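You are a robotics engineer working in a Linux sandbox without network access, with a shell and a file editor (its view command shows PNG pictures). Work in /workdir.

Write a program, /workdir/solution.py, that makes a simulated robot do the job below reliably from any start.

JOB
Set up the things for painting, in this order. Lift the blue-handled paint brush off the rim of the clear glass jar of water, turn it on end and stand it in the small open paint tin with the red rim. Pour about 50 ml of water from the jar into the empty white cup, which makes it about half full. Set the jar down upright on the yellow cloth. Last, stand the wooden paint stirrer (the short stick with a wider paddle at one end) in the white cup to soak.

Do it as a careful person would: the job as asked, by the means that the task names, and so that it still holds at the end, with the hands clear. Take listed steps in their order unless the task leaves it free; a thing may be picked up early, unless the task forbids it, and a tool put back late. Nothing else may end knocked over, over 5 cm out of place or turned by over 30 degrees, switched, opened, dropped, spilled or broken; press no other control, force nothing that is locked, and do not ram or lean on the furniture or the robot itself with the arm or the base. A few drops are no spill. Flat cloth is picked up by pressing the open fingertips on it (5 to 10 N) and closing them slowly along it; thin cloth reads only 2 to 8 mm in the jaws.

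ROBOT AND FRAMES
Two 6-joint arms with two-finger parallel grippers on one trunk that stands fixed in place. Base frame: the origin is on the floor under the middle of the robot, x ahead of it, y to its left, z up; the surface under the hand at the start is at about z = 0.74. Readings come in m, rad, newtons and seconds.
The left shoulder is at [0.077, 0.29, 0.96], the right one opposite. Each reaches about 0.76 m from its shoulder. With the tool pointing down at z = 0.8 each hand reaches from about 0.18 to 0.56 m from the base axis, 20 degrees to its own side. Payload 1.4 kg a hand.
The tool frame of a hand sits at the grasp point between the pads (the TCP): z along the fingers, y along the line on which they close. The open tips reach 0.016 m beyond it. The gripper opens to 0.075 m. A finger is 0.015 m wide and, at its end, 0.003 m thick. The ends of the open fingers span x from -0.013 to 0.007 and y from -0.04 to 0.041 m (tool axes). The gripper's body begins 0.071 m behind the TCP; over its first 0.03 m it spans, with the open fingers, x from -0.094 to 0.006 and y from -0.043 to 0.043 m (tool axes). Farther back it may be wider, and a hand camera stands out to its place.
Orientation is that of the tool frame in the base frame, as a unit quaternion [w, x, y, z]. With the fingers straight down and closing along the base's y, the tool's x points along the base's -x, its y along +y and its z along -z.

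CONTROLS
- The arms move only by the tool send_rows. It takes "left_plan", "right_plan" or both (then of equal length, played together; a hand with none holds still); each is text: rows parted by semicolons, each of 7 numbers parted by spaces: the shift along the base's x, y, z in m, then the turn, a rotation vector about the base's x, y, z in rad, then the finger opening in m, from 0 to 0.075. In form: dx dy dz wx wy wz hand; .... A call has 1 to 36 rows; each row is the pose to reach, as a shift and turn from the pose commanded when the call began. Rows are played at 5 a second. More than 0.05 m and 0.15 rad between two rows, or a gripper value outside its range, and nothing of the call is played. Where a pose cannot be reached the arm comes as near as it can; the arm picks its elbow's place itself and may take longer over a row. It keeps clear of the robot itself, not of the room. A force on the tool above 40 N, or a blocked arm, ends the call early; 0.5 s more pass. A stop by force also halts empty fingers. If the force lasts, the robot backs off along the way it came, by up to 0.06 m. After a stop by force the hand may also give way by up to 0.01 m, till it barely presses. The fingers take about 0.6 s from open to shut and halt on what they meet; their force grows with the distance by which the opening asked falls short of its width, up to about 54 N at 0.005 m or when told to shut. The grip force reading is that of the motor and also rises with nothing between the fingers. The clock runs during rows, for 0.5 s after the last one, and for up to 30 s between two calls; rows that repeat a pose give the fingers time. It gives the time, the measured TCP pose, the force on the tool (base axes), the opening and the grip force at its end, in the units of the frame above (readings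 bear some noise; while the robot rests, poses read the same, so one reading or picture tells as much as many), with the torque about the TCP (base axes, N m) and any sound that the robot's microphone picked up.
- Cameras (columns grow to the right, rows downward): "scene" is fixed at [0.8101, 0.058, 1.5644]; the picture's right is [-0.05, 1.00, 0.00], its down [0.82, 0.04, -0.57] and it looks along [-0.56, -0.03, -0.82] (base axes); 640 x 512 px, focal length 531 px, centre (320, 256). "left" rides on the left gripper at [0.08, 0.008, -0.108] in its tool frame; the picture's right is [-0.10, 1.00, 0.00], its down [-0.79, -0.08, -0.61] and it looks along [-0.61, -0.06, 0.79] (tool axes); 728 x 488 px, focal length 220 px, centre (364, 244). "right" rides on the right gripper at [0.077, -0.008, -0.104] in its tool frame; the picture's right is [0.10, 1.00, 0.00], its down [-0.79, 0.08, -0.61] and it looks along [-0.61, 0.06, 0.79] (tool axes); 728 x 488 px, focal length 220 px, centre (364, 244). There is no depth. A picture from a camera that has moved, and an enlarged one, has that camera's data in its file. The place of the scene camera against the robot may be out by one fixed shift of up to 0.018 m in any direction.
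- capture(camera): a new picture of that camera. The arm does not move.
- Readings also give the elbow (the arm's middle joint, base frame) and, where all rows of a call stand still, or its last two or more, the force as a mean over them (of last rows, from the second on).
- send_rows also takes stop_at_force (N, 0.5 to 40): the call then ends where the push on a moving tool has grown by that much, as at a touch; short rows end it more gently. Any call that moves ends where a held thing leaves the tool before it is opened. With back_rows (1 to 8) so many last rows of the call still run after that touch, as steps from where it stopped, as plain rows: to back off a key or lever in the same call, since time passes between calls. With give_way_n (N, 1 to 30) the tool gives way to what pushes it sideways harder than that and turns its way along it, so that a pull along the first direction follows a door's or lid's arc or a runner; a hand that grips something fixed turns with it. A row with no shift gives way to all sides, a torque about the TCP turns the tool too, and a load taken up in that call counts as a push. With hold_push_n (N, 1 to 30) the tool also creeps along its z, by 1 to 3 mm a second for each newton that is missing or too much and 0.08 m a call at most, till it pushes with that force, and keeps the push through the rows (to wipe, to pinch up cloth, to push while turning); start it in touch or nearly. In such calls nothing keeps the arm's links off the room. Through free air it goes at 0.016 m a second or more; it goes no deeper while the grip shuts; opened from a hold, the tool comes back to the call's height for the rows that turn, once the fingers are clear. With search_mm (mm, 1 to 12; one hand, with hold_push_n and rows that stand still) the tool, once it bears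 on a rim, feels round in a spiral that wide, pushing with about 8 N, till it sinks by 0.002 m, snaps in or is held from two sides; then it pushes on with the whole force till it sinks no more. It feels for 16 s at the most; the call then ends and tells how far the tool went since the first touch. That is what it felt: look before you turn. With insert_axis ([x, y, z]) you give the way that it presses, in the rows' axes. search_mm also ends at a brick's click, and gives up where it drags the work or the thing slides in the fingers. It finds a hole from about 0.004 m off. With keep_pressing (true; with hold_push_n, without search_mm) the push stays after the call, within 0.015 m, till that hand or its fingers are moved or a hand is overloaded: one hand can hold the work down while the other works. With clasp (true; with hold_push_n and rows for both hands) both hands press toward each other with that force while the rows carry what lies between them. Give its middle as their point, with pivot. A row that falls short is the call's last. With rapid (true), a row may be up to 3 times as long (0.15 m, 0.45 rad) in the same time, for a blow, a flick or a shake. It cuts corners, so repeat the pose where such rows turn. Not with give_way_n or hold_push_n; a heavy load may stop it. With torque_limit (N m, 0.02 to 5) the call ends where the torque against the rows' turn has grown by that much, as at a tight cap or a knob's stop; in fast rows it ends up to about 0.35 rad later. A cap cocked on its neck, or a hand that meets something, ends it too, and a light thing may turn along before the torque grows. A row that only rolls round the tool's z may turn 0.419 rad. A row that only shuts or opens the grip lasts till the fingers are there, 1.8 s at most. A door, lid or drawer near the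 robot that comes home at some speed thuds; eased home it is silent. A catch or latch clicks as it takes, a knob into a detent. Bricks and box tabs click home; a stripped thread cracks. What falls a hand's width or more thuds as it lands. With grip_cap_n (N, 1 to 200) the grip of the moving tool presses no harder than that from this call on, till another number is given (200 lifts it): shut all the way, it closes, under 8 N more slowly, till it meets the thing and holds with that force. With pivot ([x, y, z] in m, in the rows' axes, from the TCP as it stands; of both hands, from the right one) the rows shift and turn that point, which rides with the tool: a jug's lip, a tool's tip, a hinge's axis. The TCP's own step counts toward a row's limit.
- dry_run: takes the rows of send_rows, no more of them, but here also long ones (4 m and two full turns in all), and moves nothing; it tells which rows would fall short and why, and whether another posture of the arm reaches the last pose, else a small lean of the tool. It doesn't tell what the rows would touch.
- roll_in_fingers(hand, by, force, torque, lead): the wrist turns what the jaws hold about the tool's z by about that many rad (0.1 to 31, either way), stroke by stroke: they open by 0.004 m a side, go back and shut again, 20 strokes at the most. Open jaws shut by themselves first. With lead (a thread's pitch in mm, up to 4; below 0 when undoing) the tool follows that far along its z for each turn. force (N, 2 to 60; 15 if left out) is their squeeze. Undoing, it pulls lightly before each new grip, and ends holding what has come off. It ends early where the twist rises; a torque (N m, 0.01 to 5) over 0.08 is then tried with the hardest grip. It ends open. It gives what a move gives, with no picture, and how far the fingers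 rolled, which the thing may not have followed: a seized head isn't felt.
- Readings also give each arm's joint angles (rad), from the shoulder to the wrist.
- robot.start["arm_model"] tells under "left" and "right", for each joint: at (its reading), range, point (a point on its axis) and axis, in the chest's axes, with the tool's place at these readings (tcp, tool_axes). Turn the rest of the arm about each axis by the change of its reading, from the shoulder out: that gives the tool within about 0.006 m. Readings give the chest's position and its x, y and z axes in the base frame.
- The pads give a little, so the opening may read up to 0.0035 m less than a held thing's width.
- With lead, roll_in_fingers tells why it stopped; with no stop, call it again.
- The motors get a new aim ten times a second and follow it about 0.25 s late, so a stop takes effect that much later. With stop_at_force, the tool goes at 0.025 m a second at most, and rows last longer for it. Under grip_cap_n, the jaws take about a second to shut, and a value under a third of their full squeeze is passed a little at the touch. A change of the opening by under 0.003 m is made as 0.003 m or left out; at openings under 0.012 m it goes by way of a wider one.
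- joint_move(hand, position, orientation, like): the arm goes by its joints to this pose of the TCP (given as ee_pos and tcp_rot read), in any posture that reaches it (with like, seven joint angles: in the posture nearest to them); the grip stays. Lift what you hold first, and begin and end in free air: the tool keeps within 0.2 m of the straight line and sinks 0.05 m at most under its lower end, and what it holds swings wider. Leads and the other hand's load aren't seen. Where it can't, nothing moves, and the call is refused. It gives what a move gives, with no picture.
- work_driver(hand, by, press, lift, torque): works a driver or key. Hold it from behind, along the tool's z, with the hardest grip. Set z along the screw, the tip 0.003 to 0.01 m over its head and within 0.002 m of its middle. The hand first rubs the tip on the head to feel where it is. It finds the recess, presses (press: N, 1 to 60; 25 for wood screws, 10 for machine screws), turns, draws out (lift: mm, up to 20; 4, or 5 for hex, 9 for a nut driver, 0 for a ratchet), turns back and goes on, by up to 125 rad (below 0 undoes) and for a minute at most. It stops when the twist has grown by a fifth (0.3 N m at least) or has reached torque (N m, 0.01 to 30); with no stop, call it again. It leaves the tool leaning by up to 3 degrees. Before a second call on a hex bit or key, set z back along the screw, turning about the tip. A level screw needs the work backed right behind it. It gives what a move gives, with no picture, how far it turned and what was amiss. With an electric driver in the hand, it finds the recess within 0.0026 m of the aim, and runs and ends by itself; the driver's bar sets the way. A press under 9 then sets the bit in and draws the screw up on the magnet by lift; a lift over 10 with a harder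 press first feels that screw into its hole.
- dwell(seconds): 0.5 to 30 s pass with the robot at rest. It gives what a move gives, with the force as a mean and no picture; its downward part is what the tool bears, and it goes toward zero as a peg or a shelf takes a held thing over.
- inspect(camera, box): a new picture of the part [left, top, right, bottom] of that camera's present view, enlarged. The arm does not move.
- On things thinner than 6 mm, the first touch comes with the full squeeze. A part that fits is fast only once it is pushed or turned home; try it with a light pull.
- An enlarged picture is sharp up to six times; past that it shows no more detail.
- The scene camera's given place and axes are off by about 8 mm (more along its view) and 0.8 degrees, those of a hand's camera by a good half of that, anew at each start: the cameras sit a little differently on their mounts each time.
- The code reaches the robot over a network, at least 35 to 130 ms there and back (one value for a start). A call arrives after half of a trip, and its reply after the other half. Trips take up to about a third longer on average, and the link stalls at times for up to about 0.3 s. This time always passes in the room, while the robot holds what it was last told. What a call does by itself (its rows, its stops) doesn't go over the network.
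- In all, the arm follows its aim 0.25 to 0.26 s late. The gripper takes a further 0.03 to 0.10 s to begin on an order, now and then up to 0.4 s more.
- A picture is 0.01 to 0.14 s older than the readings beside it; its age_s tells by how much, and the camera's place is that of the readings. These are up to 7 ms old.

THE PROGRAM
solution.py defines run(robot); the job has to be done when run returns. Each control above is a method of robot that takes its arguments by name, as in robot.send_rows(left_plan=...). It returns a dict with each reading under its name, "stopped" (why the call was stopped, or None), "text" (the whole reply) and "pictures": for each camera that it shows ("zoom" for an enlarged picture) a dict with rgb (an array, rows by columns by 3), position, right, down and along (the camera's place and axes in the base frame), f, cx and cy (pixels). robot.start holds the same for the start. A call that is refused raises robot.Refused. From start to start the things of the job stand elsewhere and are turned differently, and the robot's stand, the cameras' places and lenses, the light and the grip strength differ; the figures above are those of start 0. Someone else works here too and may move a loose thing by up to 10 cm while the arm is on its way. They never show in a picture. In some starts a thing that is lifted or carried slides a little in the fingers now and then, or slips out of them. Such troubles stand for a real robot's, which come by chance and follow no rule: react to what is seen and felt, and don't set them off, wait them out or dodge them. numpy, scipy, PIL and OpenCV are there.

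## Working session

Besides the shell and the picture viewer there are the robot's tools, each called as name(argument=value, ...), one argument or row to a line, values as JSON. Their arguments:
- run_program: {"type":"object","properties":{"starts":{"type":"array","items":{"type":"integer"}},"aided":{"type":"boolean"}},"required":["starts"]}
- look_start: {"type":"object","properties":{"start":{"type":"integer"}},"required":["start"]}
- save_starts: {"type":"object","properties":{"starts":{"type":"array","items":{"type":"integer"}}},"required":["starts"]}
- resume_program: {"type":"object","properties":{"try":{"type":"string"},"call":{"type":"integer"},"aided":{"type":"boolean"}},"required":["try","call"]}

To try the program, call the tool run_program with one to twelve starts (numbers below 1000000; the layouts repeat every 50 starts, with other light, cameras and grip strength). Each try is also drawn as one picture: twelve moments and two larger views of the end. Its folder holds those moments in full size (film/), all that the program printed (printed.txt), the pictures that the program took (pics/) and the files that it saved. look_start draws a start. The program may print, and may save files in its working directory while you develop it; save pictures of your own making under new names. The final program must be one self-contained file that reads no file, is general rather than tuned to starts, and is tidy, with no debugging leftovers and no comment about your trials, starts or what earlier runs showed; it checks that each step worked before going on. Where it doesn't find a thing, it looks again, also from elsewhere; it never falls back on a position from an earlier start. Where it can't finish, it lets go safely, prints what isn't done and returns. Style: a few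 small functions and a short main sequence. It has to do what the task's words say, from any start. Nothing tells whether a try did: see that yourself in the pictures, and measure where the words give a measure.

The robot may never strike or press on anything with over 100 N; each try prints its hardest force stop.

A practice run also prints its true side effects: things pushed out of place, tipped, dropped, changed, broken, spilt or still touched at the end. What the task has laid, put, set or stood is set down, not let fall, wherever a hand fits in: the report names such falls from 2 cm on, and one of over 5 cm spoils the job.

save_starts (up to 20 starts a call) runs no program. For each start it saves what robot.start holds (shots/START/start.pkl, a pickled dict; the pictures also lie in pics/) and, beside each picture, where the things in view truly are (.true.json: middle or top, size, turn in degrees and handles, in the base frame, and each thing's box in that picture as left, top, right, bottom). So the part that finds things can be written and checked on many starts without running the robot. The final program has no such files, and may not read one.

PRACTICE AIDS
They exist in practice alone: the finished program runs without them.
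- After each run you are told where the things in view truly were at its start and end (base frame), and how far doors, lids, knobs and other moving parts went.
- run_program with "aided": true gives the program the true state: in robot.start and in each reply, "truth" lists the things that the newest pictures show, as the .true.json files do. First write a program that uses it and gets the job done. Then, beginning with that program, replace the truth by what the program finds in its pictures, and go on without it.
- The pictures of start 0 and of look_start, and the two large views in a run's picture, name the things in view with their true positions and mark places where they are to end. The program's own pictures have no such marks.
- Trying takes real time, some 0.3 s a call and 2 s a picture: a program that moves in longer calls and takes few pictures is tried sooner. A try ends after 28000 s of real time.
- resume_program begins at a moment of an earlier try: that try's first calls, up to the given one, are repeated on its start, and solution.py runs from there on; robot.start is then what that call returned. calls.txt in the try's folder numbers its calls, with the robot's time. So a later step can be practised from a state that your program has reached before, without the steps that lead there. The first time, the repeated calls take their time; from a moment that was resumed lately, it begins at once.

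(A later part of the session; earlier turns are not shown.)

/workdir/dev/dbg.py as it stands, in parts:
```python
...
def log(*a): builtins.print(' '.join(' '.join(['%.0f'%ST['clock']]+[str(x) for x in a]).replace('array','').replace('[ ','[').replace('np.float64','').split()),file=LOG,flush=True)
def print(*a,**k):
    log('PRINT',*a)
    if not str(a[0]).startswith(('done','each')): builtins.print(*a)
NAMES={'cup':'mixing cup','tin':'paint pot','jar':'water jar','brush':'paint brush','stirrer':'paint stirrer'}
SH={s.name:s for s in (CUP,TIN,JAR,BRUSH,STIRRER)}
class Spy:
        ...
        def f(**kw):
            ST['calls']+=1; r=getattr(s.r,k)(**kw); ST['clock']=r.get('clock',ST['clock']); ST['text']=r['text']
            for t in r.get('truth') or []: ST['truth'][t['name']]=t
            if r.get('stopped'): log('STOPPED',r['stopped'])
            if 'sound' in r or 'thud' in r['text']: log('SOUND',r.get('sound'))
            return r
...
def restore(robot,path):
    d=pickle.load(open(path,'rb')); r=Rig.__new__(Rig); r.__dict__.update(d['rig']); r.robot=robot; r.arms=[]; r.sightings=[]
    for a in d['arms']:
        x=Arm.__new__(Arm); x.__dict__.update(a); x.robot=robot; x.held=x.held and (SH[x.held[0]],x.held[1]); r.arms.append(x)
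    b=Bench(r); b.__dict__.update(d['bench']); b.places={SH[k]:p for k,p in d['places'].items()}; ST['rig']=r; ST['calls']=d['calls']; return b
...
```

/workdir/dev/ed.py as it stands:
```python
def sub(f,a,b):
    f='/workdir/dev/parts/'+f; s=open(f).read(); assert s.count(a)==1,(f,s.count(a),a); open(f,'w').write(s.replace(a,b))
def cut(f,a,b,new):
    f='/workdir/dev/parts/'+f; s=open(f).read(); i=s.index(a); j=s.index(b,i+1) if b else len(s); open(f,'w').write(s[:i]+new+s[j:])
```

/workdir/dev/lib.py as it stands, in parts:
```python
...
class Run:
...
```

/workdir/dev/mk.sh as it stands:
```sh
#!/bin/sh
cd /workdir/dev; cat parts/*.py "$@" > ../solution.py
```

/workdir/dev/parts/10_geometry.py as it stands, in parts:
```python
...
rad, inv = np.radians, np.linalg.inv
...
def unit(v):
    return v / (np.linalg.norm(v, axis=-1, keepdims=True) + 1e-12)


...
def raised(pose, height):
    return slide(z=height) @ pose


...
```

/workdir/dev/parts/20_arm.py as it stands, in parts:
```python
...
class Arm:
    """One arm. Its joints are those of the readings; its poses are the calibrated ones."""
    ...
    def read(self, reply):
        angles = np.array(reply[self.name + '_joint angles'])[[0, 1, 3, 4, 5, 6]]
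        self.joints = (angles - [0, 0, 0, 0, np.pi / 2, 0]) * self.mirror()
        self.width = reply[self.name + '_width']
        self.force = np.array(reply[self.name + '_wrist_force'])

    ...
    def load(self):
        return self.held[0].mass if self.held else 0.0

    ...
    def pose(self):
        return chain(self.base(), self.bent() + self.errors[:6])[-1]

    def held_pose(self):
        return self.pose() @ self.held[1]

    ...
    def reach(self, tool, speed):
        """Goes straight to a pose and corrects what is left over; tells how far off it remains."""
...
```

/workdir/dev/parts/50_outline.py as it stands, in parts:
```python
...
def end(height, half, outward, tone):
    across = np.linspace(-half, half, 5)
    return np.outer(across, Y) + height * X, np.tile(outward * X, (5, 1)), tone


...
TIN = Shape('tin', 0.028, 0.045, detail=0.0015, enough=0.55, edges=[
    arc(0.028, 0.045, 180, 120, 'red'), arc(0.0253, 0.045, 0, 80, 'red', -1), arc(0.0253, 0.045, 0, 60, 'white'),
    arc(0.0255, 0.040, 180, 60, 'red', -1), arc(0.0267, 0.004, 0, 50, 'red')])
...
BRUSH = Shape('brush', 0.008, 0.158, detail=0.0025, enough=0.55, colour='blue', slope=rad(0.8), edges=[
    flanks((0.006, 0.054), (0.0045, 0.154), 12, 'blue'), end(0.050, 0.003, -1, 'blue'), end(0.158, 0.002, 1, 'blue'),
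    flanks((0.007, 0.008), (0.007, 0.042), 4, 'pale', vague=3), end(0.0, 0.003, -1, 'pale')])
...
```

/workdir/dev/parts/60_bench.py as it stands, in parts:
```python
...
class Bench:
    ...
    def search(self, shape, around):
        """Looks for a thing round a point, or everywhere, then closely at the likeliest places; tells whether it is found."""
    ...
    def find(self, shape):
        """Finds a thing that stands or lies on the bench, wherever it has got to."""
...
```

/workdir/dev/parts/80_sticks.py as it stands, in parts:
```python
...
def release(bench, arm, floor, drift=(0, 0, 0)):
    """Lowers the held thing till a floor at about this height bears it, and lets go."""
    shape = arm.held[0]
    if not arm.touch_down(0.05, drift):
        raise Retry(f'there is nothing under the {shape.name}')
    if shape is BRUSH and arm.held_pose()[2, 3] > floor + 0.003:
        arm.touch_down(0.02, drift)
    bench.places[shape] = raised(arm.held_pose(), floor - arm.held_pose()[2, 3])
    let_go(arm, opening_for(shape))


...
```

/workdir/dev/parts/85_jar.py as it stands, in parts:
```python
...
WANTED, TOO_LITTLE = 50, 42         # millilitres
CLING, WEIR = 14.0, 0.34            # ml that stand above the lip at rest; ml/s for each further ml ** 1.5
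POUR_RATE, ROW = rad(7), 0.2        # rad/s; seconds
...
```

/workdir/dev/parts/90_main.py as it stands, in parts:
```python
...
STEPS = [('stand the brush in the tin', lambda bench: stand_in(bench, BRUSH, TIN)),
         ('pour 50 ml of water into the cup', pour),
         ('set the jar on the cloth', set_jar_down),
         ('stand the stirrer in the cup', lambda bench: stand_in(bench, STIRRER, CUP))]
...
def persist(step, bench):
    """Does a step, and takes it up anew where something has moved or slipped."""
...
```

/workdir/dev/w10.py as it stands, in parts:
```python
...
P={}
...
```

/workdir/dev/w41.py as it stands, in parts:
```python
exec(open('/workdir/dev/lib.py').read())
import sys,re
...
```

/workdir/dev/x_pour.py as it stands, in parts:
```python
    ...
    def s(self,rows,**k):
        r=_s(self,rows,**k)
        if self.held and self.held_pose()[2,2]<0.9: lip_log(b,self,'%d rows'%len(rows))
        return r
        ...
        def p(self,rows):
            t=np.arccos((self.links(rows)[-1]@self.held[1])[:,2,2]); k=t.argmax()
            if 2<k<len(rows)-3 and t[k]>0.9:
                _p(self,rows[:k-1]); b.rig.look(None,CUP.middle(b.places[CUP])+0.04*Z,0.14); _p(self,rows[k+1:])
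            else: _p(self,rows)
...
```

```bash
cd /workdir/runs; grep -n -B12 -A14 "cannot reach that far" 042_start109/log.txt | cut -c1-190; echo ======; grep -B16 -A12 "fingers missed" 042_start122/log.txt | cut -c1-190
```

```text
100-264 LIP 26 rows tilt 42.6 42 est [1.5 0.6 46.9] true [0.6 -1.1 46.3]
101-274 gauge #206 [56. 1.9 77.9 42.2 84.8 72.8] (6s)
102-274 water_in_cup #208 ((48.77094248363378), 150) (4s)
103-274 PRINT the cup holds about 49 ml
104-274 CHECKPOINT step 208 388MB
105-274 persist #208 None (503s)
106-274 PRINT done: pour 50 ml of water into the cup
107-286 travel #213 ('right', ([44.6, 66.8, 49.2, 10.3, 23.9, 18.1])) (15s)
108-286 fit jar v153 0.50/1.8 (s55/5 l40/5 r48/8) d [-0.2 -1.5 -2.9] 0 tilt 2 err [-7.1 -3.4 8.3] 6 0.76
109-286 fit jar v153 0.55/1.9 (s55/5 l49/5 r55/8) d [-0.3 -0.4 -8.4] 0 tilt 2 err [-7.2 -2.3 2.8] 6 0.76
110-286 fit jar v153 0.69/1.7 (s59/5 l53/6 r78/7) d [3.8 0.7 -9.6] 12 tilt 12 err [-11.4 -3.4 0.7] 6 0.76
111-286 on_cloth #219 True (8s)
112:286 PRINT the right arm cannot reach that far; trying again
113-286 PRINT the jar cannot be brought to the cloth; trying again
114-294 travel #223 ('right', ([52.5, 61.1, 49.7, 36.7, 32.5, 44.1])) (6s)
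115-294 fit jar v162 0.70/1.9 (s65/6 l58/6 r77/8) d [-0.1 -1.2 -0.3] 0 tilt 1 err [-11.3 -2.8 3.2] 5 0.77
116-294 fit jar v162 0.71/2.0 (s66/6 l59/7 r78/8) d [-1.1 -0.8 -3.9] 0 tilt 1 err [-12.3 -2.3 -0.4] 5 0.77
117-294 fit jar v162 0.75/2.0 (s67/6 l66/6 r83/8) d [-1.4 -0.9 -4.2] 2 tilt 2 err [-11.3 -2.4 -0.7] 5 0.77
118-301 reach #229 ((0.00031334977079765355), 'right', ([-0.3, -0.1, -0.1]), 'w62.1', ([-4.1, -4.8, -1.1])) (10s)
119-304 touch_down #232 (True, ([463.6, 127.2, 744.3]), ([4.6, 6.2, 0.8])) (5s)
120-305 grip #233 w70.2 (5s)
121-307 grip #234 w74.9 (4s)
122-315 fit jar v165 0.70/3.0 (s77/10 l30/10 r83/10) d [-1.3 5.6 0.1] 0 tilt 1 err [-7.5 0. 0.6] 0 0.74
123-315 gauge #242 [81.3 25.2 71.8 37.3 84.8 59.6] (6s)
124-315 best_jar_grasp #245 ('left', ([-36.2, 35.8, 115.4, -1.6, -48.7, -54.6]), 'down 37') (1s)
125-323 travel #246 ('left', ([-45.4, 26.6, 115.7, 17. , -51.9, -67.4])) (11s)
126-323 fit jar v174 0.79/2.6 (s75/10 l82/10 r90/6) d [-0.1 -1.7 0. ] 0 tilt 0 err [-6.8 -0.9 0.6] 0 0.74
======
316 PRINT done: set the jar on the cloth
316 fit cup v166 0.96/3.0 (s95/10 l95/10 r99/10) d [0.2 -0.2 0. ] 0 tilt 0 err [-3.8 -0.1 0. ] 0 0.74
316 fit stirrer v169 0.90/1.8 (s89/10 r96/8) d [0.3 -0.8 0. ] 0 tilt 90 err [-5.6 -2. 0. ] 0 0.74
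316 fit stirrer v169 0.68/1.8 (s67/10 r74/8) d [-1.3 0.8 0. ] 2 tilt 90 err [-5.4 -1.9 0. ] 0 0.74
316 best_stick_grasp #241 ((0.012), 'right', ([32.9, 19.7, 140.2, 6.7, 7.9, -16.9])) (0s)
324 travel #242 ('right', ([34.7, 2.3, 137.3, 27.7, 8.2, -15. ])) (5s)
324 fit stirrer v171 0.89/2.0 (s85/10 r93/10) d [3.1 2.9 0. ] 0 tilt 90 err [-2.6 1. 0. ] 0 0.74
324 fit stirrer v171 0.69/2.0 (s66/10 r72/10) d [4.2 1.1 0. ] 2 tilt 90 err [-3.1 0.6 0. ] 0 0.74
326 reach #245 ((0.0007339008430816651), 'right', ([0.5, -0.5, 0. ]), 'w34.0', ([0.6, 0.4, 1.8])) (2s)
326 fit stirrer v173 0.93/1.7 (s95/7 r92/10) d [-0.2 0.4 0. ] 0 tilt 90 err [-2.5 1.2 0. ] 0 0.74
326 fit stirrer v173 0.73/1.7 (s74/7 r72/10) d [1.5 -1.6 0. ] 2 tilt 90 err [-2.7 0.9 0. ] 0 0.74
329 reach #248 ((0.0013359743548410337), 'right', ([0.4, -0.2, -1.3]), 'w34.0', ([-0.1, 1.1, 1.2])) (3s)
331 grip #249 w19.1 (2s)
334 touch_down #252 (True, ([299.7, -187.3, 758.4]), ([-0.1, -0.5, 10. ])) (4s)
337 grip #254 w0.0 (2s)
338 grip #255 w33.7 (2s)
341 PRINT the fingers missed the stirrer; trying again
341 fit cup v175 0.95/2.6 (s96/10 l95/10 r94/6) d [0.2 0. 0. ] 0 tilt 0 err [-3.6 -0.1 0. ] 0 0.74
341 fit stirrer v178 0.01/1.3 (s1/7 r1/6) d [-13.4 -31. 0. ] 3 tilt 90 err [-53.2 12.7 0. ] 16 0.738
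341 fit stirrer v178 0.01/1.3 (s-0/6 r1/7) d [-7.2 -34.7 -0. ] 5 tilt 90 err [-53.5 15.1 -0. ] 16 0.738
341 fit stirrer v182 0.88/1.9 (s82/9 r94/10) d [-0.8 0.2 0. ] 0 tilt 90 err [-4.2 0.2 0. ] 16 0.738
341 fit stirrer v182 0.75/1.9 (s75/8 r74/10) d [3.1 -0.2 0. ] 3 tilt 90 err [-4. 0.3 0. ] 16 0.738
341 fit stirrer v184 0.88/1.9 (s82/9 r94/10) d [2.3 36.3 0. ] 0 tilt 90 err [-4.3 0.2 0. ] 16 0.738
341 fit stirrer v184 0.74/1.9 (s74/8 r74/10) d [5.5 35.6 0. ] 3 tilt 90 err [-4.2 -0.1 0. ] 16 0.738
341 fit stirrer v186 0.76/1.6 (s76/8 r75/8) d [ 0.1 -35.3 0. ] 3 tilt 90 err [-3.8 1. 0. ] 16 0.738
341 fit stirrer v186 0.87/1.6 (s83/9 r91/8) d [-4.1 -35.1 0. ] 1 tilt 90 err [-4.3 0.8 0. ] 16 0.738
341 fit stirrer v188 0.26/2.0 (s34/10 r17/10) d [3.2 42.1 0. ] 2 tilt 90 err [-128.7 192.2 0. ] 16 0.738
341 fit stirrer v188 0.24/2.0 (s30/10 r19/10) d [-4. 41.8 0. ] 5 tilt 90 err [-129.1 191.7 0. ] 16 0.738
341 fit stirrer v188 0.25/2.0 (s34/10 r17/10) d [-1.6 7.4 -1.9] 2 tilt 89 err [-128.9 192.6 -0.5] 16 0.738
```

```bash
cd /workdir/runs && for s in 108 120; do echo == $s; awk '/holding brush/{c++} c==1' 042_start$s/log.txt | head -24 | cut -c1-170; done
```

```text
== 108
193 CHECKPOINT holding brush 123 377MB
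193 pick_up #123 None (39s)
199 travel #124 ('left', ([-30.4, -5.6, 134.1, 17.1, -62.5, -55.6])) (11s)
199 fit brush v95 0.71/1.3 (s61/7 l84/6) d [-3.3 -1.5 -1.4] 0 tilt 0 err [1.7 -1.4 -4.1] 93 0.819
199 fit brush v95 0.65/1.4 (s64/8 l66/6) d [-6.2 -4.3 -13.3] 0 tilt 0 err [-1.1 -4.2 -16. ] 93 0.819
199 fit brush v95 0.71/1.4 (s75/8 l66/6) d [-1.5 0.1 -12.4] 4 tilt 4 err [-0.1 -3.5 -15.3] 93 0.819
199 fit brush v95 0.71/1.4 (s75/8 l66/6) d [-1.6 -0.3 -13.7] 4 tilt 4 err [-0.7 -4.4 -16.6] 93 0.819
199 fit tin v97 0.95/1.9 (s98/9 r85/10) d [0.2 -0. 0. ] 0 tilt 0 err [-1.3 2.4 -0.5] 0 0.74
203 reach #129 ((0.0007884399643947195), 'left', ([-0. , -0.6, -0.5]), 'w7.3', ([-1.3, -1.4, 2. ])) (3s)
203 fit brush v99 0.70/1.3 (s58/7 l85/6) d [-1.5 0.4 -1.2] 0 tilt 0 err [0.4 -0.5 -4.7] 93 0.809
203 fit brush v99 0.63/1.3 (s59/7 l69/6) d [-2.8 -1.6 -8.9] 0 tilt 0 err [-0.9 -2.5 -12.4] 93 0.809
203 fit brush v99 0.62/1.4 (s60/8 l66/6) d [-4.2 -2.7 -9.5] 1 tilt 1 err [-1.2 -2.4 -13.1] 93 0.809
203 fit brush v99 0.64/1.3 (s60/7 l68/6) d [-3.4 -2.2 -9.9] 0 tilt 0 err [-1.1 -2.7 -13.4] 93 0.809
203 fit tin v101 0.96/1.9 (s98/9 r87/10) d [-0.1 0. 0. ] 0 tilt 0 err [-1.4 2.5 -0.5] 0 0.74
207 reach #134 ((0.0015137946972735227), 'left', ([1. , -1. , 0.4]), 'w7.3', ([0.2, -1.4, 2.3])) (3s)
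218 touch_down #143 (True, ([406.9, 273.1, 738.6]), ([-0.5, 1.3, 3.9])) (31s)
220 grip #144 w15.4 (4s)
221 grip #145 w33.6 (4s)
227 fit tin v103 0.80/2.4 (s89/8 l86/8 r42/8) d [6.9 4.9 0. ] 0 tilt 0 err [-0.5 3.3 -0.5] 0 0.74
227 fit brush v106 0.96/3.0 (s98/10 l98/10 r83/10) d [1.3 3.4 0.6] 5 tilt 39 err [-3.4 -1.3 -0.4] 134 0.745
227 CHECKPOINT step 153 377MB
227 persist #153 None (158s)
227 PRINT done: stand the brush in the tin
227 fit cup v109 0.97/2.6 (s98/6 l97/10 r92/10) d [0.7 0.2 0. ] 0 tilt 0 err [-0.4 2.7 0. ] 0 0.74
== 120
177 CHECKPOINT holding brush 117 399MB
177 pick_up #117 None (31s)
187 travel #119 ('left', ([10.4, 15.9, 128.5, 56.5, 67.5, -64.2])) (15s)
187 fit brush v89 0.71/1.0 (s78/7 l48/2) d [1. 1.8 -2.1] 0 tilt 1 err [-10.7 5. 1.2] 88 0.811
187 fit brush v89 0.74/1.0 (s82/8 l50/3) d [0.5 6.4 -9.9] 0 tilt 1 err [-11.1 9.6 -6.5] 88 0.811
187 fit brush v89 0.79/1.1 (s90/8 l47/3) d [ 0.8 11. -10.1] 4 tilt 5 err [-10.8 8.1 -7.1] 88 0.811
187 fit brush v89 0.77/1.0 (s90/8 l39/2) d [ 0.4 13.1 -11.6] 4 tilt 5 err [-11.2 10.2 -8.6] 88 0.811
187 fit tin v91 0.98/1.0 (s99/10 l18/0) d [0.6 -0.1 0. ] 0 tilt 0 err [-6.8 4.7 -0.5] 0 0.74
190 reach #124 ((0.0012230878006101035), 'left', ([1.2, -0. , -0.2]), 'w8.1', ([-2.2, -1.5, 1.9])) (3s)
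190 fit brush v93 0.70/1.0 (s81/8 l36/2) d [-0.3 1. -2.3] 0 tilt 0 err [-10.9 6.6 -1.1] 88 0.804
190 fit brush v93 0.74/1.0 (s82/8 l49/3) d [-0.3 3.6 -6.9] 0 tilt 0 err [-10.8 9.2 -5.7] 88 0.804
190 fit brush v93 0.78/1.1 (s88/8 l51/3) d [-0.4 9.6 -8.5] 5 tilt 5 err [-10.9 8.5 -7.6] 88 0.804
190 fit brush v93 0.79/1.0 (s88/8 l52/3) d [0.9 8.8 -7.4] 5 tilt 5 err [-9.7 7.5 -6.5] 88 0.804
190 fit tin v95 0.98/1.0 (s99/10 l2/0) d [0.3 -0.2 0. ] 0 tilt 0 err [-6.5 4.5 -0.5] 0 0.74
196 reach #131 ((0.004048259203740048), 'left', ([-3.5, -1.3, -1.4]), 'w8.1', ([2. , 1.6, -2.8])) (5s)
204 touch_down #138 (True, ([318.4, 160.2, 742.3]), ([0.8, 0. , 3.5])) (28s)
206 grip #139 w16.1 (8s)
208 grip #140 w34.2 (6s)
216 fit tin v97 0.89/1.7 (s90/8 l86/9) d [1. -3.1 0. ] 0 tilt 0 err [-6.5 4.4 -0.5] 0 0.74
216 fit brush v99 0.97/2.0 (s96/10 l99/10) d [-2.1 -6.9 5.2] 3 tilt 43 err [-9. 5.1 2. ] 132 0.742
216 CHECKPOINT step 146 399MB
216 persist #146 None (159s)
216 PRINT done: stand the brush in the tin
216 fit cup v101 0.93/2.7 (s91/10 l97/7 r99/10) d [1.5 -0.8 0. ] 0 tilt 0 err [-3.5 4.3 0. ] 0 0.74
```

```bash
cd /workdir/dev && python - <<'EOF'
from ed import *
sub('85_jar.py','CLING, WEIR = 14.0, 0.34            #','CLING, WEIR = 15.0, 0.34            #')
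EOF
cat > w44.py <<'EOF'
exec(open('/workdir/dev/lib.py').read())
import re
for d in sorted(glob.glob('/workdir/runs/03[4-8]_start*')+glob.glob('/workdir/runs/04[02]_start*')):
    R=Run(os.path.basename(d)); L=open(d+'/log.txt').read()
    held=[f for f in R.fits if f['shape']=='brush' and list(f['spread'])==[0.002,0.001,0.002,0,0,0] and f.get('truth') and f['prior'][2,2]>0.9]
    after=[f for f in R.fits if f['shape']=='brush' and list(f['spread'])==[0.006,0.006,0.004,0.08,0.08,0] and f.get('truth')]
    if not held or not after: continue
    h,a=held[-1],after[0]; tins=[f for f in R.fits if f['shape']=='tin' and f.get('truth')]
    t0=[f for f in tins if f['views'][0]<h['views'][0]+8 and f['views'][0]>h['views'][0]][0]; t1=[f for f in tins if f['views'][0]>t0['views'][0]][0]
    tool=h['about']; out=unit((h['prior'][:3,3]-t0['pose'][:3,3])*(X+Y)); tx=unit(np.cross(tool[:3,1],Z))
    mv=(np.array(t1['truth']['centre'])-t0['truth']['centre'])*1e3; end=(np.array(a['truth']['centre'])-t1['truth']['centre'])*1e3
    seg=L[L.find('holding brush'):]; td=re.search(r'touch_down #\d+ \(\w+, \(\[([^\]]*)\]\), \(\[([^\]]*)',seg)
    print(os.path.basename(d)[:3],os.path.basename(d)[9:],'LEAN' if end[2]<55 else '    ','true',h['truth']['tilt'],'fin',a['truth']['tilt'],'tin moved %.0f'%np.hypot(*mv[:2]),'end r %.0f'%np.hypot(*end[:2]),'end.toolx %.0f'%(end@tx),'end.tooly %.0f'%(end@tool[:3,1]),'mv.x %.0f mv.y %.0f'%(mv@tx,mv@tool[:3,1]),'toolz down %.0f'%np.degrees(np.arcsin(-tool[2,2])),'td z',td[1].split(',')[-1],'grip %.0f'%(1e3*(inv(h['prior'])@tool)[2,3]))
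EOF
python w44.py; python - <<'EOF'
import pickle
d=pickle.load(open('/workdir/runs/042_start108/dbg.pkl','rb'))
print([f['truth'] for f in d['fits'] if f['shape']=='brush' and f.get('truth')][-1])
EOF
```

```text
034 70      true 90 fin 90 tin moved 2 end r 16 end.toolx -16 end.tooly 1 mv.x -2 mv.y 1 toolz down 20 td z  742.5 grip 150
034 75      true 89 fin 90 tin moved 9 end r 15 end.toolx -15 end.tooly 2 mv.x -9 mv.y 2 toolz down 20 td z  743.8 grip 150
034 76      true 90 fin 90 tin moved 1 end r 17 end.toolx -17 end.tooly -3 mv.x -1 mv.y 1 toolz down 19 td z  746.1 grip 151
034 77      true 90 fin 90 tin moved 6 end r 17 end.toolx 17 end.tooly 4 mv.x 6 mv.y -1 toolz down 20 td z  740.9 grip 145
034 78      true 90 fin 90 tin moved 1 end r 17 end.toolx -16 end.tooly -4 mv.x -1 mv.y 1 toolz down 30 td z  739.8 grip 157
034 79      true 90 fin 90 tin moved 3 end r 16 end.toolx -15 end.tooly 3 mv.x -3 mv.y 0 toolz down 21 td z  747.1 grip 144
034 80      true 90 fin 90 tin moved 7 end r 15 end.toolx -15 end.tooly 1 mv.x -7 mv.y 1 toolz down 20 td z  742.6 grip 147
035 81      true 88 fin 90 tin moved 3 end r 16 end.toolx -16 end.tooly -2 mv.x -3 mv.y 1 toolz down 20 td z  745.8 grip 149
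035 82      true 88 fin 90 tin moved 4 end r 11 end.toolx 11 end.tooly -3 mv.x 4 mv.y -1 toolz down 20 td z  743.6 grip 151
035 83      true 90 fin 90 tin moved 2 end r 16 end.toolx -16 end.tooly -2 mv.x -2 mv.y -0 toolz down 20 td z  742.2 grip 149
035 84 LEAN true 93 fin 132 tin moved 5 end r 34 end.toolx 34 end.tooly 2 mv.x -5 mv.y 1 toolz down 36 td z  741.3 grip 159
035 85      true 90 fin 90 tin moved 6 end r 13 end.toolx 13 end.tooly 2 mv.x 6 mv.y -1 toolz down 20 td z  743.7 grip 150
035 86      true 89 fin 90 tin moved 1 end r 17 end.toolx -16 end.tooly -2 mv.x -1 mv.y 0 toolz down 30 td z  747.8 grip 151
035 87      true 88 fin 90 tin moved 5 end r 13 end.toolx 13 end.tooly 3 mv.x 5 mv.y -2 toolz down 31 td z  739.9 grip 150
036 50      true 90 fin 90 tin moved 4 end r 10 end.toolx 10 end.tooly -0 mv.x 4 mv.y -2 toolz down 20 td z  727.  grip 145
036 51      true 90 fin 90 tin moved 1 end r 17 end.toolx -17 end.tooly -3 mv.x -1 mv.y 1 toolz down 20 td z  741.1 grip 147
036 52      true 90 fin 90 tin moved 2 end r 16 end.toolx -16 end.tooly -2 mv.x -2 mv.y -0 toolz down 30 td z  745.7 grip 149
036 86      true 90 fin 87 tin moved 4 end r 19 end.toolx -19 end.tooly -3 mv.x -4 mv.y 1 toolz down 30 td z  741.1 grip 159
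036 87 LEAN true 88 fin 44 tin moved 4 end r 38 end.toolx -36 end.tooly -14 mv.x 4 mv.y 0 toolz down 30 td z  741.5 grip 150
036 88      true 90 fin 90 tin moved 2 end r 16 end.toolx -16 end.tooly -2 mv.x -2 mv.y 1 toolz down 20 td z  742.4 grip 149
036 89 LEAN true 93 fin 134 tin moved 4 end r 36 end.toolx -34 end.tooly -10 mv.x 4 mv.y -1 toolz down 21 td z  737.7 grip 145
037 53      true 90 fin 90 tin moved 0 end r 15 end.toolx -15 end.tooly 1 mv.x 0 mv.y 0 toolz down 42 td z  734.  grip 164
037 54      true 90 fin 90 tin moved 2 end r 18 end.toolx 17 end.tooly 4 mv.x 2 mv.y -0 toolz down 30 td z  739.3 grip 148
037 55      true 88 fin 90 tin moved 2 end r 17 end.toolx -16 end.tooly -1 mv.x -2 mv.y -0 toolz down 20 td z  741.6 grip 152
037 56      true 90 fin 90 tin moved 3 end r 17 end.toolx -17 end.tooly -3 mv.x -3 mv.y 1 toolz down 20 td z  742.  grip 154
037 57      true 89 fin 90 tin moved 3 end r 16 end.toolx -16 end.tooly 2 mv.x -3 mv.y 1 toolz down 20 td z  738.8 grip 155
037 58      true 90 fin 90 tin moved 2 end r 17 end.toolx -16 end.tooly -1 mv.x -2 mv.y 1 toolz down 20 td z  743.1 grip 150
037 59 LEAN true 92 fin 131 tin moved 8 end r 34 end.toolx 34 end.tooly -6 mv.x -8 mv.y 1 toolz down 30 td z  742.9 grip 150
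038 110      true 92 fin 90 tin moved 1 end r 18 end.toolx -17 end.tooly -6 mv.x -1 mv.y 0 toolz down 30 td z  743.3 grip 150
038 111      true 92 fin 90 tin moved 3 end r 15 end.toolx -15 end.tooly -3 mv.x -3 mv.y 0 toolz down 20 td z  744.3 grip 152
038 112      true 89 fin 90 tin moved 1 end r 17 end.toolx -16 end.tooly -4 mv.x -1 mv.y -0 toolz down 20 td z  745.5 grip 150
038 113      true 89 fin 90 tin moved 1 end r 15 end.toolx -15 end.tooly -1 mv.x -1 mv.y -0 toolz down 20 td z  744.9 grip 149
038 114      true 90 fin 90 tin moved 1 end r 17 end.toolx -16 end.tooly -5 mv.x -1 mv.y 0 toolz down 29 td z  743.9 grip 151
038 115      true 90 fin 90 tin moved 9 end r 14 end.toolx 14 end.tooly 1 mv.x 8 mv.y -4 toolz down 20 td z  743.6 grip 149
038 116 LEAN true 90 fin 43 tin moved 2 end r 41 end.toolx 39 end.tooly 14 mv.x -2 mv.y 1 toolz down 20 td z  739.8 grip 146
038 117 LEAN true 95 fin 132 tin moved 3 end r 34 end.toolx 34 end.tooly 4 mv.x 2 mv.y -2 toolz down 14 td z  737.8 grip 158
040 100      true 90 fin 90 tin moved 5 end r 17 end.toolx 17 end.tooly 5 mv.x 5 mv.y -1 toolz down 20 td z  740.  grip 145
040 101      true 90 fin 90 tin moved 2 end r 16 end.toolx -16 end.tooly -1 mv.x -2 mv.y -0 toolz down 20 td z  742.5 grip 150
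040 102      true 90 fin 90 tin moved 1 end r 16 end.toolx -16 end.tooly -3 mv.x -1 mv.y 1 toolz down 30 td z  742.7 grip 149
040 103      true 88 fin 90 tin moved 1 end r 16 end.toolx -15 end.tooly -3 mv.x -1 mv.y 0 toolz down 20 td z  740.4 grip 157
040 104      true 89 fin 90 tin moved 4 end r 17 end.toolx 16 end.tooly 6 mv.x 4 mv.y -0 toolz down 30 td z  743.6 grip 144
040 105      true 89 fin 90 tin moved 1 end r 16 end.toolx -16 end.tooly -5 mv.x -1 mv.y 0 toolz down 20 td z  742.7 grip 149
040 106      true 90 fin 90 tin moved 0 end r 17 end.toolx -17 end.tooly -1 mv.x 0 mv.y 0 toolz down 20 td z  742.4 grip 146
040 107      true 89 fin 90 tin moved 1 end r 15 end.toolx -15 end.tooly -0 mv.x -1 mv.y 1 toolz down 21 td z  743.7 grip 150
042 108 LEAN true 93 fin 134 tin moved 7 end r 35 end.toolx -35 end.tooly -6 mv.x 7 mv.y -2 toolz down 20 td z  738.6 grip 144
042 109      true 88 fin 90 tin moved 2 end r 17 end.toolx -17 end.tooly -2 mv.x -2 mv.y -0 toolz down 30 td z  740.7 grip 151
042 118      true 89 fin 90 tin moved 2 end r 15 end.toolx 15 end.tooly -1 mv.x 2 mv.y -0 toolz down 20 td z  738.1 grip 145
042 119      true 90 fin 90 tin moved 0 end r 15 end.toolx -15 end.tooly -2 mv.x 0 mv.y 0 toolz down 30 td z  742.2 grip 149
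042 120 LEAN true 88 fin 132 tin moved 3 end r 34 end.toolx 34 end.tooly 2 mv.x -3 mv.y -1 toolz down 19 td z  742.3 grip 152
042 121      true 90 fin 90 tin moved 1 end r 17 end.toolx -17 end.tooly -5 mv.x -1 mv.y -0 toolz down 20 td z  744.  grip 150
042 122      true 90 fin 90 tin moved 7 end r 15 end.toolx -15 end.tooly -2 mv.x -7 mv.y 1 toolz down 21 td z  737.9 grip 149
042 123      true 88 fin 90 tin moved 2 end r 16 end.toolx 16 end.tooly 2 mv.x 2 mv.y -0 toolz down 10 td z  741.8 grip 144
{'name': 'paint brush', 'centre': [0.379, 0.231, 0.806], 'size': [0.158, 0.018, 0.012], 'yaw': 57.0, 'tilt': 134, 'foot_top_z': [0.745, 0.868]}
```

```bash
cd /workdir/dev && cat > w45.py <<'EOF'
exec(open('/workdir/dev/lib.py').read())
import re,collections
T=collections.defaultdict(list)
for d in sorted(glob.glob('/workdir/runs/03[4-8]_start*')+glob.glob('/workdir/runs/04[02]_start*')):
    R=Run(os.path.basename(d))
    held=[f for f in R.fits if f['shape']=='brush' and list(f['spread'])==[0.002,0.001,0.002,0,0,0] and f.get('truth') and f['prior'][2,2]>0.9]
    after=[f for f in R.fits if f['shape']=='brush' and list(f['spread'])==[0.006,0.006,0.004,0.08,0.08,0] and f.get('truth')]
    if not held or not after: continue
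    h,a=held[-1],after[0]; tins=[f for f in R.fits if f['shape']=='tin' and f.get('truth')]
    t0=[f for f in tins if f['views'][0]>h['views'][0]][0]; t1=[f for f in tins if f['views'][0]>t0['views'][0]][0]
    out=unit((h['prior'][:3,3]-t0['pose'][:3,3])*(X+Y)); sgn=np.sign(h['prior'][:3,0]@out); tool=h['about']
    end=(np.array(a['truth']['centre'])-t1['truth']['centre'])*1e3; mv=(np.array(t1['truth']['centre'])-t0['truth']['centre'])*1e3
    T[(h['truth']['tilt']-90)*sgn].append('%s%s(%s%s m%.0f)'%(os.path.basename(d)[9:],'!!' if end[2]<55 else '','+' if sgn>0 else '-','far' if tool[:3,2]@out>0 else 'near',mv@out))
for k in sorted(T): print('toward wall %+d:'%k,' '.join(T[k]))
EOF
python w45.py; grep -B3 -A12 "holding brush" /workdir/runs/038_start116/log.txt | cut -c1-170 | head -30
```

```text
toward wall -5: 117!!(-far m-2)
toward wall -3: 108!!(-far m7)
toward wall -2: 81(+near m-2) 82(+near m4) 87(+near m3) 55(+near m-2) 110(-far m1) 111(-far m0) 103(+near m-0) 109(+near m-1)
toward wall -1: 75(+near m-9) 57(+near m1) 112(+near m-1) 105(+near m-1) 107(+near m0) 118(+near m-1)
toward wall +0: 70(-far m2) 76(-far m1) 77(+near m-4) 78(-far m0) 79(-far m3) 80(+near m-4) 83(-far m0) 85(-far m-4) 50(+near m-1) 51(-far m-1) 52(-far m0) 86(-far m1) 88(+near m-2) 53(+near m0) 54(-far m2) 56(-far m-0) 58(-far m-0) 114(+near m-0) 115(+near m5) 116!!(-far m-1) 100(-far m5) 101(+near m-1) 102(-far m1) 106(-far m0) 119(-far m0) 121(-far m0) 122(-far m5)
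toward wall +1: 86(-far m-0) 113(-far m0) 104(-far m0)
toward wall +2: 87!!(-far m-3) 59!!(+near m-8) 120!!(-far m-1) 123(-far m1)
toward wall +3: 84!!(+near m-1) 89!!(+near m-2)
160 fit brush v93 0.64/2.9 (s72/9 l63/10 r39/10) d [0.5 49.8 -0.7] 0 tilt 89 err [-0.4 49.3 0.3] 15 0.821
165 reach #121 ((0.0013366068319866382), 'left', ([-0.4, -0.4, -1.2]), 'w34.2', ([-2.9, -1.2, -0.3])) (7s)
168 grip #122 w8.2 (3s)
169 CHECKPOINT holding brush 123 395MB
169 pick_up #123 None (32s)
179 travel #125 ('left', ([ 4.9, -14.8, 143.5, 2.6, 57.6, 37.9])) (18s)
179 fit brush v96 0.69/1.4 (s65/8 l75/6) d [-0.5 -0.7 -3.1] 0 tilt 1 err [0.3 -0.6 -2.2] 89 0.814
179 fit brush v96 0.69/1.4 (s64/8 l75/6) d [-0.9 -0.4 -4.9] 0 tilt 1 err [-0.1 -0.3 -3.9] 89 0.814
179 fit brush v96 0.69/1.4 (s64/8 l75/6) d [-0.7 -0.7 -4.9] 0 tilt 1 err [-0.1 -0.2 -4. ] 89 0.814
179 fit tin v98 0.85/2.0 (s91/10 r59/10) d [1.3 0.4 0. ] 0 tilt 0 err [-0.4 0. -0.5] 0 0.74
182 reach #130 ((0.001960438573374342), 'left', ([0.3, 1.1, 1.6]), 'w8.2', ([-0.3, -0.7, 1.7])) (2s)
182 fit brush v100 0.65/1.4 (s60/8 l70/6) d [-0.3 -0.4 -2.1] 0 tilt 0 err [-0.6 -1.2 -4.7] 90 0.806
182 fit brush v100 0.66/1.4 (s61/8 l71/7) d [-0.5 -0.6 -2.4] 0 tilt 0 err [-0.8 -1.4 -5. ] 90 0.806
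182 fit brush v100 0.66/1.4 (s61/8 l73/7) d [1.9 -2.6 -3.2] 2 tilt 2 err [0.3 -1.1 -5.9] 90 0.806
182 fit tin v102 0.86/1.9 (s91/9 r63/10) d [-0.4 -0. 0. ] 0 tilt 0 err [-0.8 -0. -0.5] 0 0.74
185 reach #135 ((0.0009070170629940751), 'left', ([0.6, 0.2, -0.7]), 'w8.2', ([-0.9, -0.8, 1.2])) (3s)
```

```bash
cd /workdir/dev && python - <<'EOF'
s=open('w45.py').read()
s=s.replace("    out=unit((h['prior'][:3,3]-t0['pose'][:3,3])*(X+Y));","    L=open(d+'/log.txt').read(); td=np.array(eval('['+re.search(r'touch_down #\\d+ \\(\\w+, \\(\\[([^\\]]*)\\]',L[L.find('holding brush'):])[1]+']'))/1e3; off=np.linalg.norm((td-t0['pose'][:3,3])[:2])*1e3\n    out=unit((td-t0['pose'][:3,3])*(X+Y));")
s=s.replace("m%.0f)'%(","m%.0f z%.0f)'%(").replace("mv@out))","mv@out,td[2]*1e3-740))")
open('w45.py','w').write(s)
EOF
python w45.py
```

```text
toward wall -3: 84!!(-far m5 z1) 89!!(-far m4 z-2) 108!!(-far m7 z-1)
toward wall -2: 82(+near m4 z4) 87(+near m5 z-0) 87!!(+near m4 z2) 59!!(-far m8 z3) 110(-far m1 z3) 111(-far m3 z4)
toward wall +0: 70(-far m2 z2) 76(-far m1 z6) 77(-far m6 z1) 78(-far m0 z-0) 79(-far m3 z7) 80(-far m7 z3) 83(-far m2 z2) 85(+near m6 z4) 50(+near m4 z-13) 51(-far m1 z1) 52(-far m2 z6) 86(-far m4 z1) 88(-far m2 z2) 53(-far m0 z-6) 54(-far m2 z-1) 56(-far m3 z2) 58(-far m2 z3) 114(-far m1 z4) 115(+near m8 z4) 116!!(+near m2 z-0) 100(-far m5 z0) 101(-far m2 z2) 102(-far m1 z3) 106(-far m0 z2) 119(-far m0 z2) 121(-far m1 z4) 122(-far m7 z-2)
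toward wall +1: 75(-far m9 z4) 86(-far m1 z8) 57(-far m3 z-1) 112(-far m1 z6) 113(-far m1 z5) 104(-far m4 z4) 105(-far m1 z3) 107(-far m1 z4) 118(-far m2 z-2)
toward wall +2: 81(-far m3 z6) 55(-far m2 z2) 103(-far m1 z0) 109(-far m2 z1) 120!!(-far m3 z2) 123(-far m2 z2)
toward wall +5: 117!!(+near m2 z-2)
```

```bash
cd /workdir/dev && for r in 042_start108 042_start120 038_start116 037_start59 036_start89 036_start87 035_start84 038_start117; do echo $r $(grep "holding brush" /workdir/runs/$r/log.txt | head -1) $(ls /workdir/runs/$r/ck*.pkl | wc -l); done
cat > mkb.sh <<'EOF'
# usage: mkb.sh run call
cat > x_b.py <<EOT


def experiment(robot):
    b=restore(robot,'/workdir/runs/$1/ck$2.pkl'); ST['bench']=b
    for a in b.rig.arms: a.read(robot.start)
    persist(STEPS[0][1],b); t=ST['truth']['paint brush']; print('brush',t['tilt'],t['centre'])
EOT
./mk.sh dbg.py x_b.py
EOF
chmod +x mkb.sh; cp -r parts parts_bak6; python - <<'EOF'
from ed import *
sub('80_sticks.py','''    bench.places[shape] = raised(arm.held_pose(), floor - arm.held_pose()[2, 3])
''','''    if shape is BRUSH:
        arm.reach(raised(arm.pose(), 0.003), 0.2)
    bench.places[shape] = raised(arm.held_pose(), floor - arm.held_pose()[2, 3])
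''')
EOF
./mkb.sh 042_start108 123
```

```text
042_start108 193 CHECKPOINT holding brush 123 377MB 8
042_start120 177 CHECKPOINT holding brush 117 399MB 8
038_start116 169 CHECKPOINT holding brush 123 395MB 8
037_start59 164 CHECKPOINT holding brush 119 396MB 8
036_start89 174 CHECKPOINT holding brush 123 385MB 8
036_start87 175 CHECKPOINT holding brush 122 382MB 8
035_start84 161 CHECKPOINT holding brush 111 372MB 8
038_start117 157 CHECKPOINT holding brush 119 379MB 8
```

resume_program(
  try="042_start108",
  call=123,
  aided=true,
)

```text
start 108: the program ran to its end; ended at 234 s after 36 calls; force stops 0; side effects: none; picture: runs/043_start108/film.png
truly, at the start (base frame, m): paint brush middle [0.456, 0.121, 0.83], turned -90.0 degrees; paint pot middle [0.393, 0.256, 0.763], turned -140.0 degrees; water jar middle [0.455, 0.12, 0.782], turned -90.0 degrees; mixing cup middle [0.459, 0.035, 0.77], turned 131.0 degrees; yellow duster middle [0.673, 0.156, 0.74], its own corners [[0.573, 0.26, 0.741], [0.567, 0.062, 0.741], [0.766, 0.056, 0.742], [0.772, 0.253, 0.741]], 100% lying open; paint stirrer middle [0.373, -0.167, 0.744], turned -19.0 degrees; model skip middle [0.58, 0.005, 0.763], turned 0.0 degrees; spare wheel middle [0.57, -0.245, 0.751], turned -90.0 degrees
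truly, at the end (base frame, m): paint brush middle [0.383, 0.23, 0.806], turned 63.0 degrees; paint pot middle [0.399, 0.262, 0.763], turned -144.0 degrees; water jar middle [0.455, 0.12, 0.782], turned -90.0 degrees; mixing cup middle [0.459, 0.035, 0.77], turned 131.0 degrees; yellow duster middle [0.673, 0.156, 0.74], its own corners [[0.573, 0.26, 0.741], [0.567, 0.062, 0.741], [0.766, 0.056, 0.742], [0.772, 0.253, 0.741]], 100% lying open; paint stirrer middle [0.373, -0.167, 0.744], turned -19.0 degrees; near cab door middle [0.275, -0.545, 0.899], turned to 0.0 degrees (shut 0.0, open 80.0); far cab door middle [0.449, -0.545, 0.899], turned to 0.0 degrees (shut 0.0, open 80.0); model truck middle [0.362, -0.757, 0.885], turned -90.0 degrees; truck front wheels middle [0.362, -0.565, 0.783], turned to -0.0 degrees (shut 0.0, open 360.0); stray screw middle [0.53, 0.355, 0.742], turned -35.0 degrees
truly, parts that move: far cab door turns from 0 (shut) to 80 (open) degrees: 0 at the start, 0 to 0 on the way, 0 at the end; truck front wheels turns from 0 (shut) to 360 (open) degrees: -0 at the start, -0 to -0 on the way, -0 at the end; near cab door turns from 0 (shut) to 80 (open) degrees: 0 at the start, 0 to 0 on the way, 0 at the end
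brush 134 [0.383, 0.23, 0.806]
```

```bash
cd /workdir/runs && cut -c1-170 043_start108/log.txt | tail -14; ls 043_start108/film | head -20
```

```text
205 fit brush v7 0.63/1.4 (s61/7 l66/6) d [-4.2 -2.7 -8.9] 2 tilt 1 err [-1.2 -1.8 -12.6] 93 0.807
205 fit brush v7 0.63/1.4 (s61/7 l66/6) d [-3.8 -2.5 -9.1] 1 tilt 1 err [-1.2 -2. -12.8] 93 0.807
205 fit tin v9 0.98/1.9 (s98/9 r98/10) d [-0.1 -0.2 0. ] 0 tilt 0 err [-1.3 2.5 -0.5] 0 0.74
210 reach #138 ((0.0014454918977357609), 'left', ([-1.1, 0.9, -0.3]), 'w7.3', ([-1.8, 2.8, -0.1])) (5s)
221 touch_down #147 (True, ([406.9, 273.7, 738.9]), ([-1.8, 1.1, 3. ])) (65s)
223 reach #149 ((0.0016278369771665175), 'left', ([-1.3, 0.3, -0.9]), 'w7.3', ([1.9, -2.1, -0.1])) (11s)
225 grip #150 w15.4 (8s)
226 grip #151 w33.6 (2s)
232 fit tin v11 0.89/2.6 (s89/8 l85/8 r90/10) d [6.1 6.4 0. ] 0 tilt 0 err [-1.3 2.9 -0.5] 0 0.74
232 fit brush v14 0.98/3.0 (s99/10 l99/10 r96/10) d [2.3 -4. 0.3] 3 tilt 39 err [-2.4 -1.8 -0.5] 134 0.745
232 CHECKPOINT step 159 200MB
232 persist #159 None (178s)
232 PRINT brush 134 [0.383, 0.23, 0.806]
232 end 403s 200MB
00_0s.png
01_14s.png
02_36s.png
03_56s.png
04_72s.png
05_89s.png
06_122s.png
07_138s.png
08_153s.png
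09_175s.png
10_211s.png
11_234s.png
```

View /workdir/runs/043_start108/film.png

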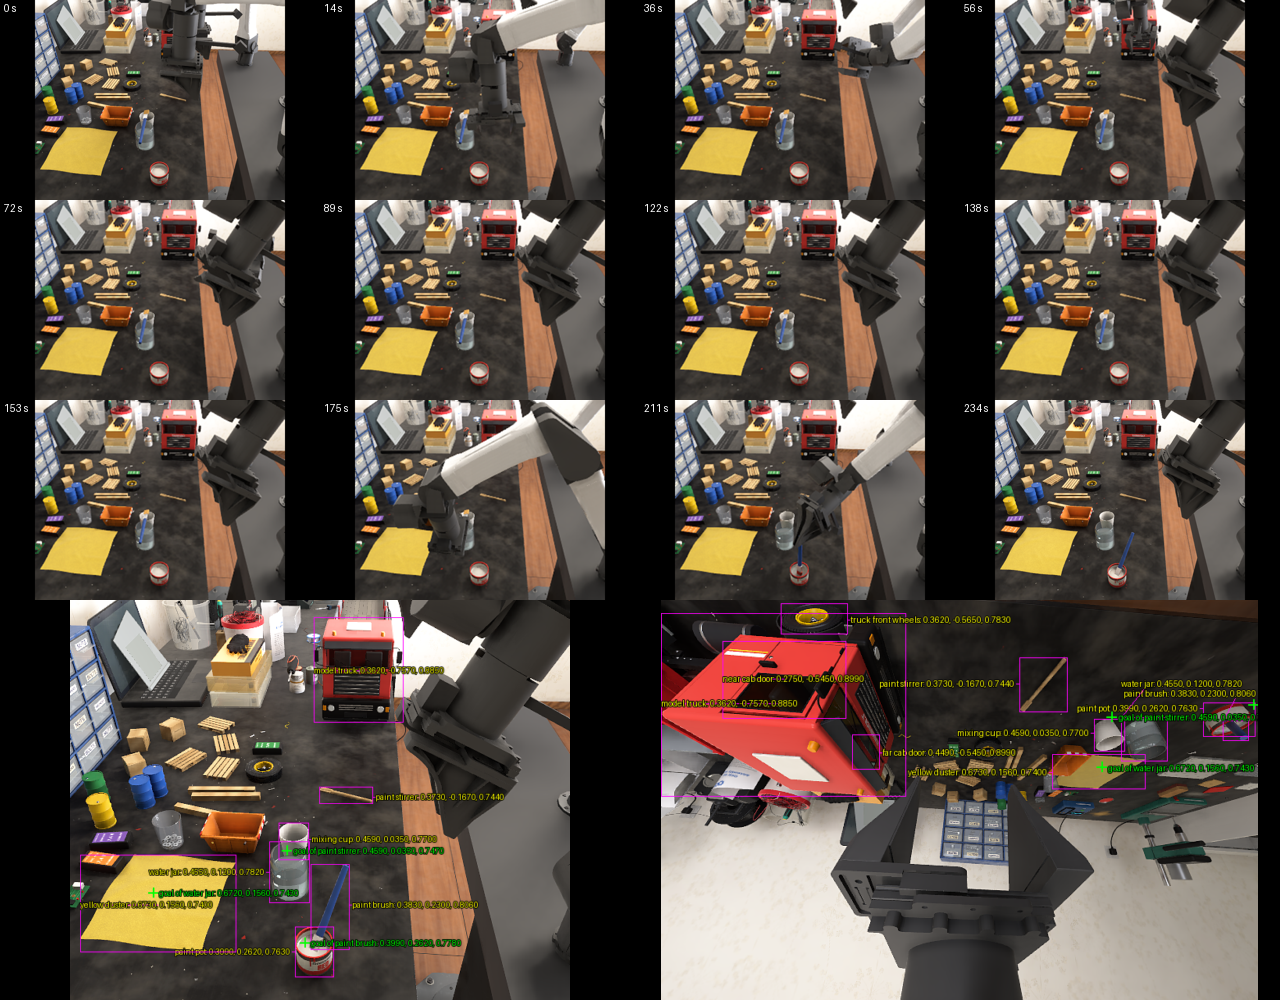

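```bash
cd /workdir/dev && cat > mkb.sh <<'EOF'
# usage: mkb.sh run call
cat > x_b.py <<EOT


def experiment(robot):
    b=restore(robot,'/workdir/runs/$1/ck$2.pkl'); ST['bench']=b
    for a in b.rig.arms: a.read(robot.start)
    old=Arm.send
    def send(self,rows,**k):
        r=old(self,rows,**k)
        if np.linalg.norm((self.pose()-b.places[TIN])[:2,3])<0.04 and self.pose()[2,3]<0.93 and ${3:-0}:
            robot.capture(camera='scene'); t=ST['truth']['paint brush']; p=ST['truth']['paint pot']; P=self.pose()
            log('T',t['tilt'],np.array(t['centre'])*1e3,t['foot_top_z'][0],'tin',np.array(p['centre'][:2])*1e3,'tcp',P[:3,3]*1e3,'pitch %.1f'%np.degrees(np.arcsin(-P[2,2])),'w%.0f'%(self.width*1e3))
        return r
    Arm.send=send
    persist(STEPS[0][1],b); t=ST['truth']['paint brush']; print('brush',t['tilt'],t['centre'])
EOT
./mk.sh dbg.py x_b.py
EOF
./mkb.sh 042_start108 123 1
```

```text
(no output)
```

resume_program(
  try="042_start108",
  call=123,
  aided=true,
)

```text
start 108: the program ran to its end; ended at 234 s after 49 calls; force stops 0; side effects: none; picture: runs/044_start108/film.png
truly, at the start (base frame, m): paint brush middle [0.456, 0.121, 0.83], turned -90.0 degrees; paint pot middle [0.393, 0.256, 0.763], turned -140.0 degrees; water jar middle [0.455, 0.12, 0.782], turned -90.0 degrees; mixing cup middle [0.459, 0.035, 0.77], turned 131.0 degrees; yellow duster middle [0.673, 0.156, 0.74], its own corners [[0.573, 0.26, 0.741], [0.567, 0.062, 0.741], [0.766, 0.056, 0.742], [0.772, 0.253, 0.741]], 100% lying open; paint stirrer middle [0.373, -0.167, 0.744], turned -19.0 degrees; model skip middle [0.58, 0.005, 0.763], turned 0.0 degrees; spare wheel middle [0.57, -0.245, 0.751], turned -90.0 degrees
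truly, at the end (base frame, m): paint brush middle [0.383, 0.232, 0.805], turned 63.0 degrees; paint pot middle [0.399, 0.263, 0.763], turned -143.0 degrees; water jar middle [0.455, 0.12, 0.782], turned -90.0 degrees; mixing cup middle [0.459, 0.035, 0.77], turned 131.0 degrees; yellow duster middle [0.673, 0.156, 0.74], its own corners [[0.573, 0.26, 0.741], [0.567, 0.062, 0.741], [0.766, 0.056, 0.742], [0.772, 0.253, 0.741]], 100% lying open; paint stirrer middle [0.373, -0.167, 0.744], turned -19.0 degrees; near cab door middle [0.275, -0.545, 0.899], turned to 0.0 degrees (shut 0.0, open 80.0); far cab door middle [0.449, -0.545, 0.899], turned to 0.0 degrees (shut 0.0, open 80.0); model truck middle [0.362, -0.757, 0.885], turned -90.0 degrees; truck front wheels middle [0.362, -0.565, 0.783], turned to -0.0 degrees (shut 0.0, open 360.0); stray screw middle [0.53, 0.355, 0.742], turned -35.0 degrees
truly, parts that move: near cab door turns from 0 (shut) to 80 (open) degrees: 0 at the start, 0 to 0 on the way, 0 at the end; far cab door turns from 0 (shut) to 80 (open) degrees: 0 at the start, 0 to 0 on the way, 0 at the end; truck front wheels turns from 0 (shut) to 360 (open) degrees: -0 at the start, -0 to -0 on the way, -0 at the end
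brush 133 [0.383, 0.232, 0.805]
```

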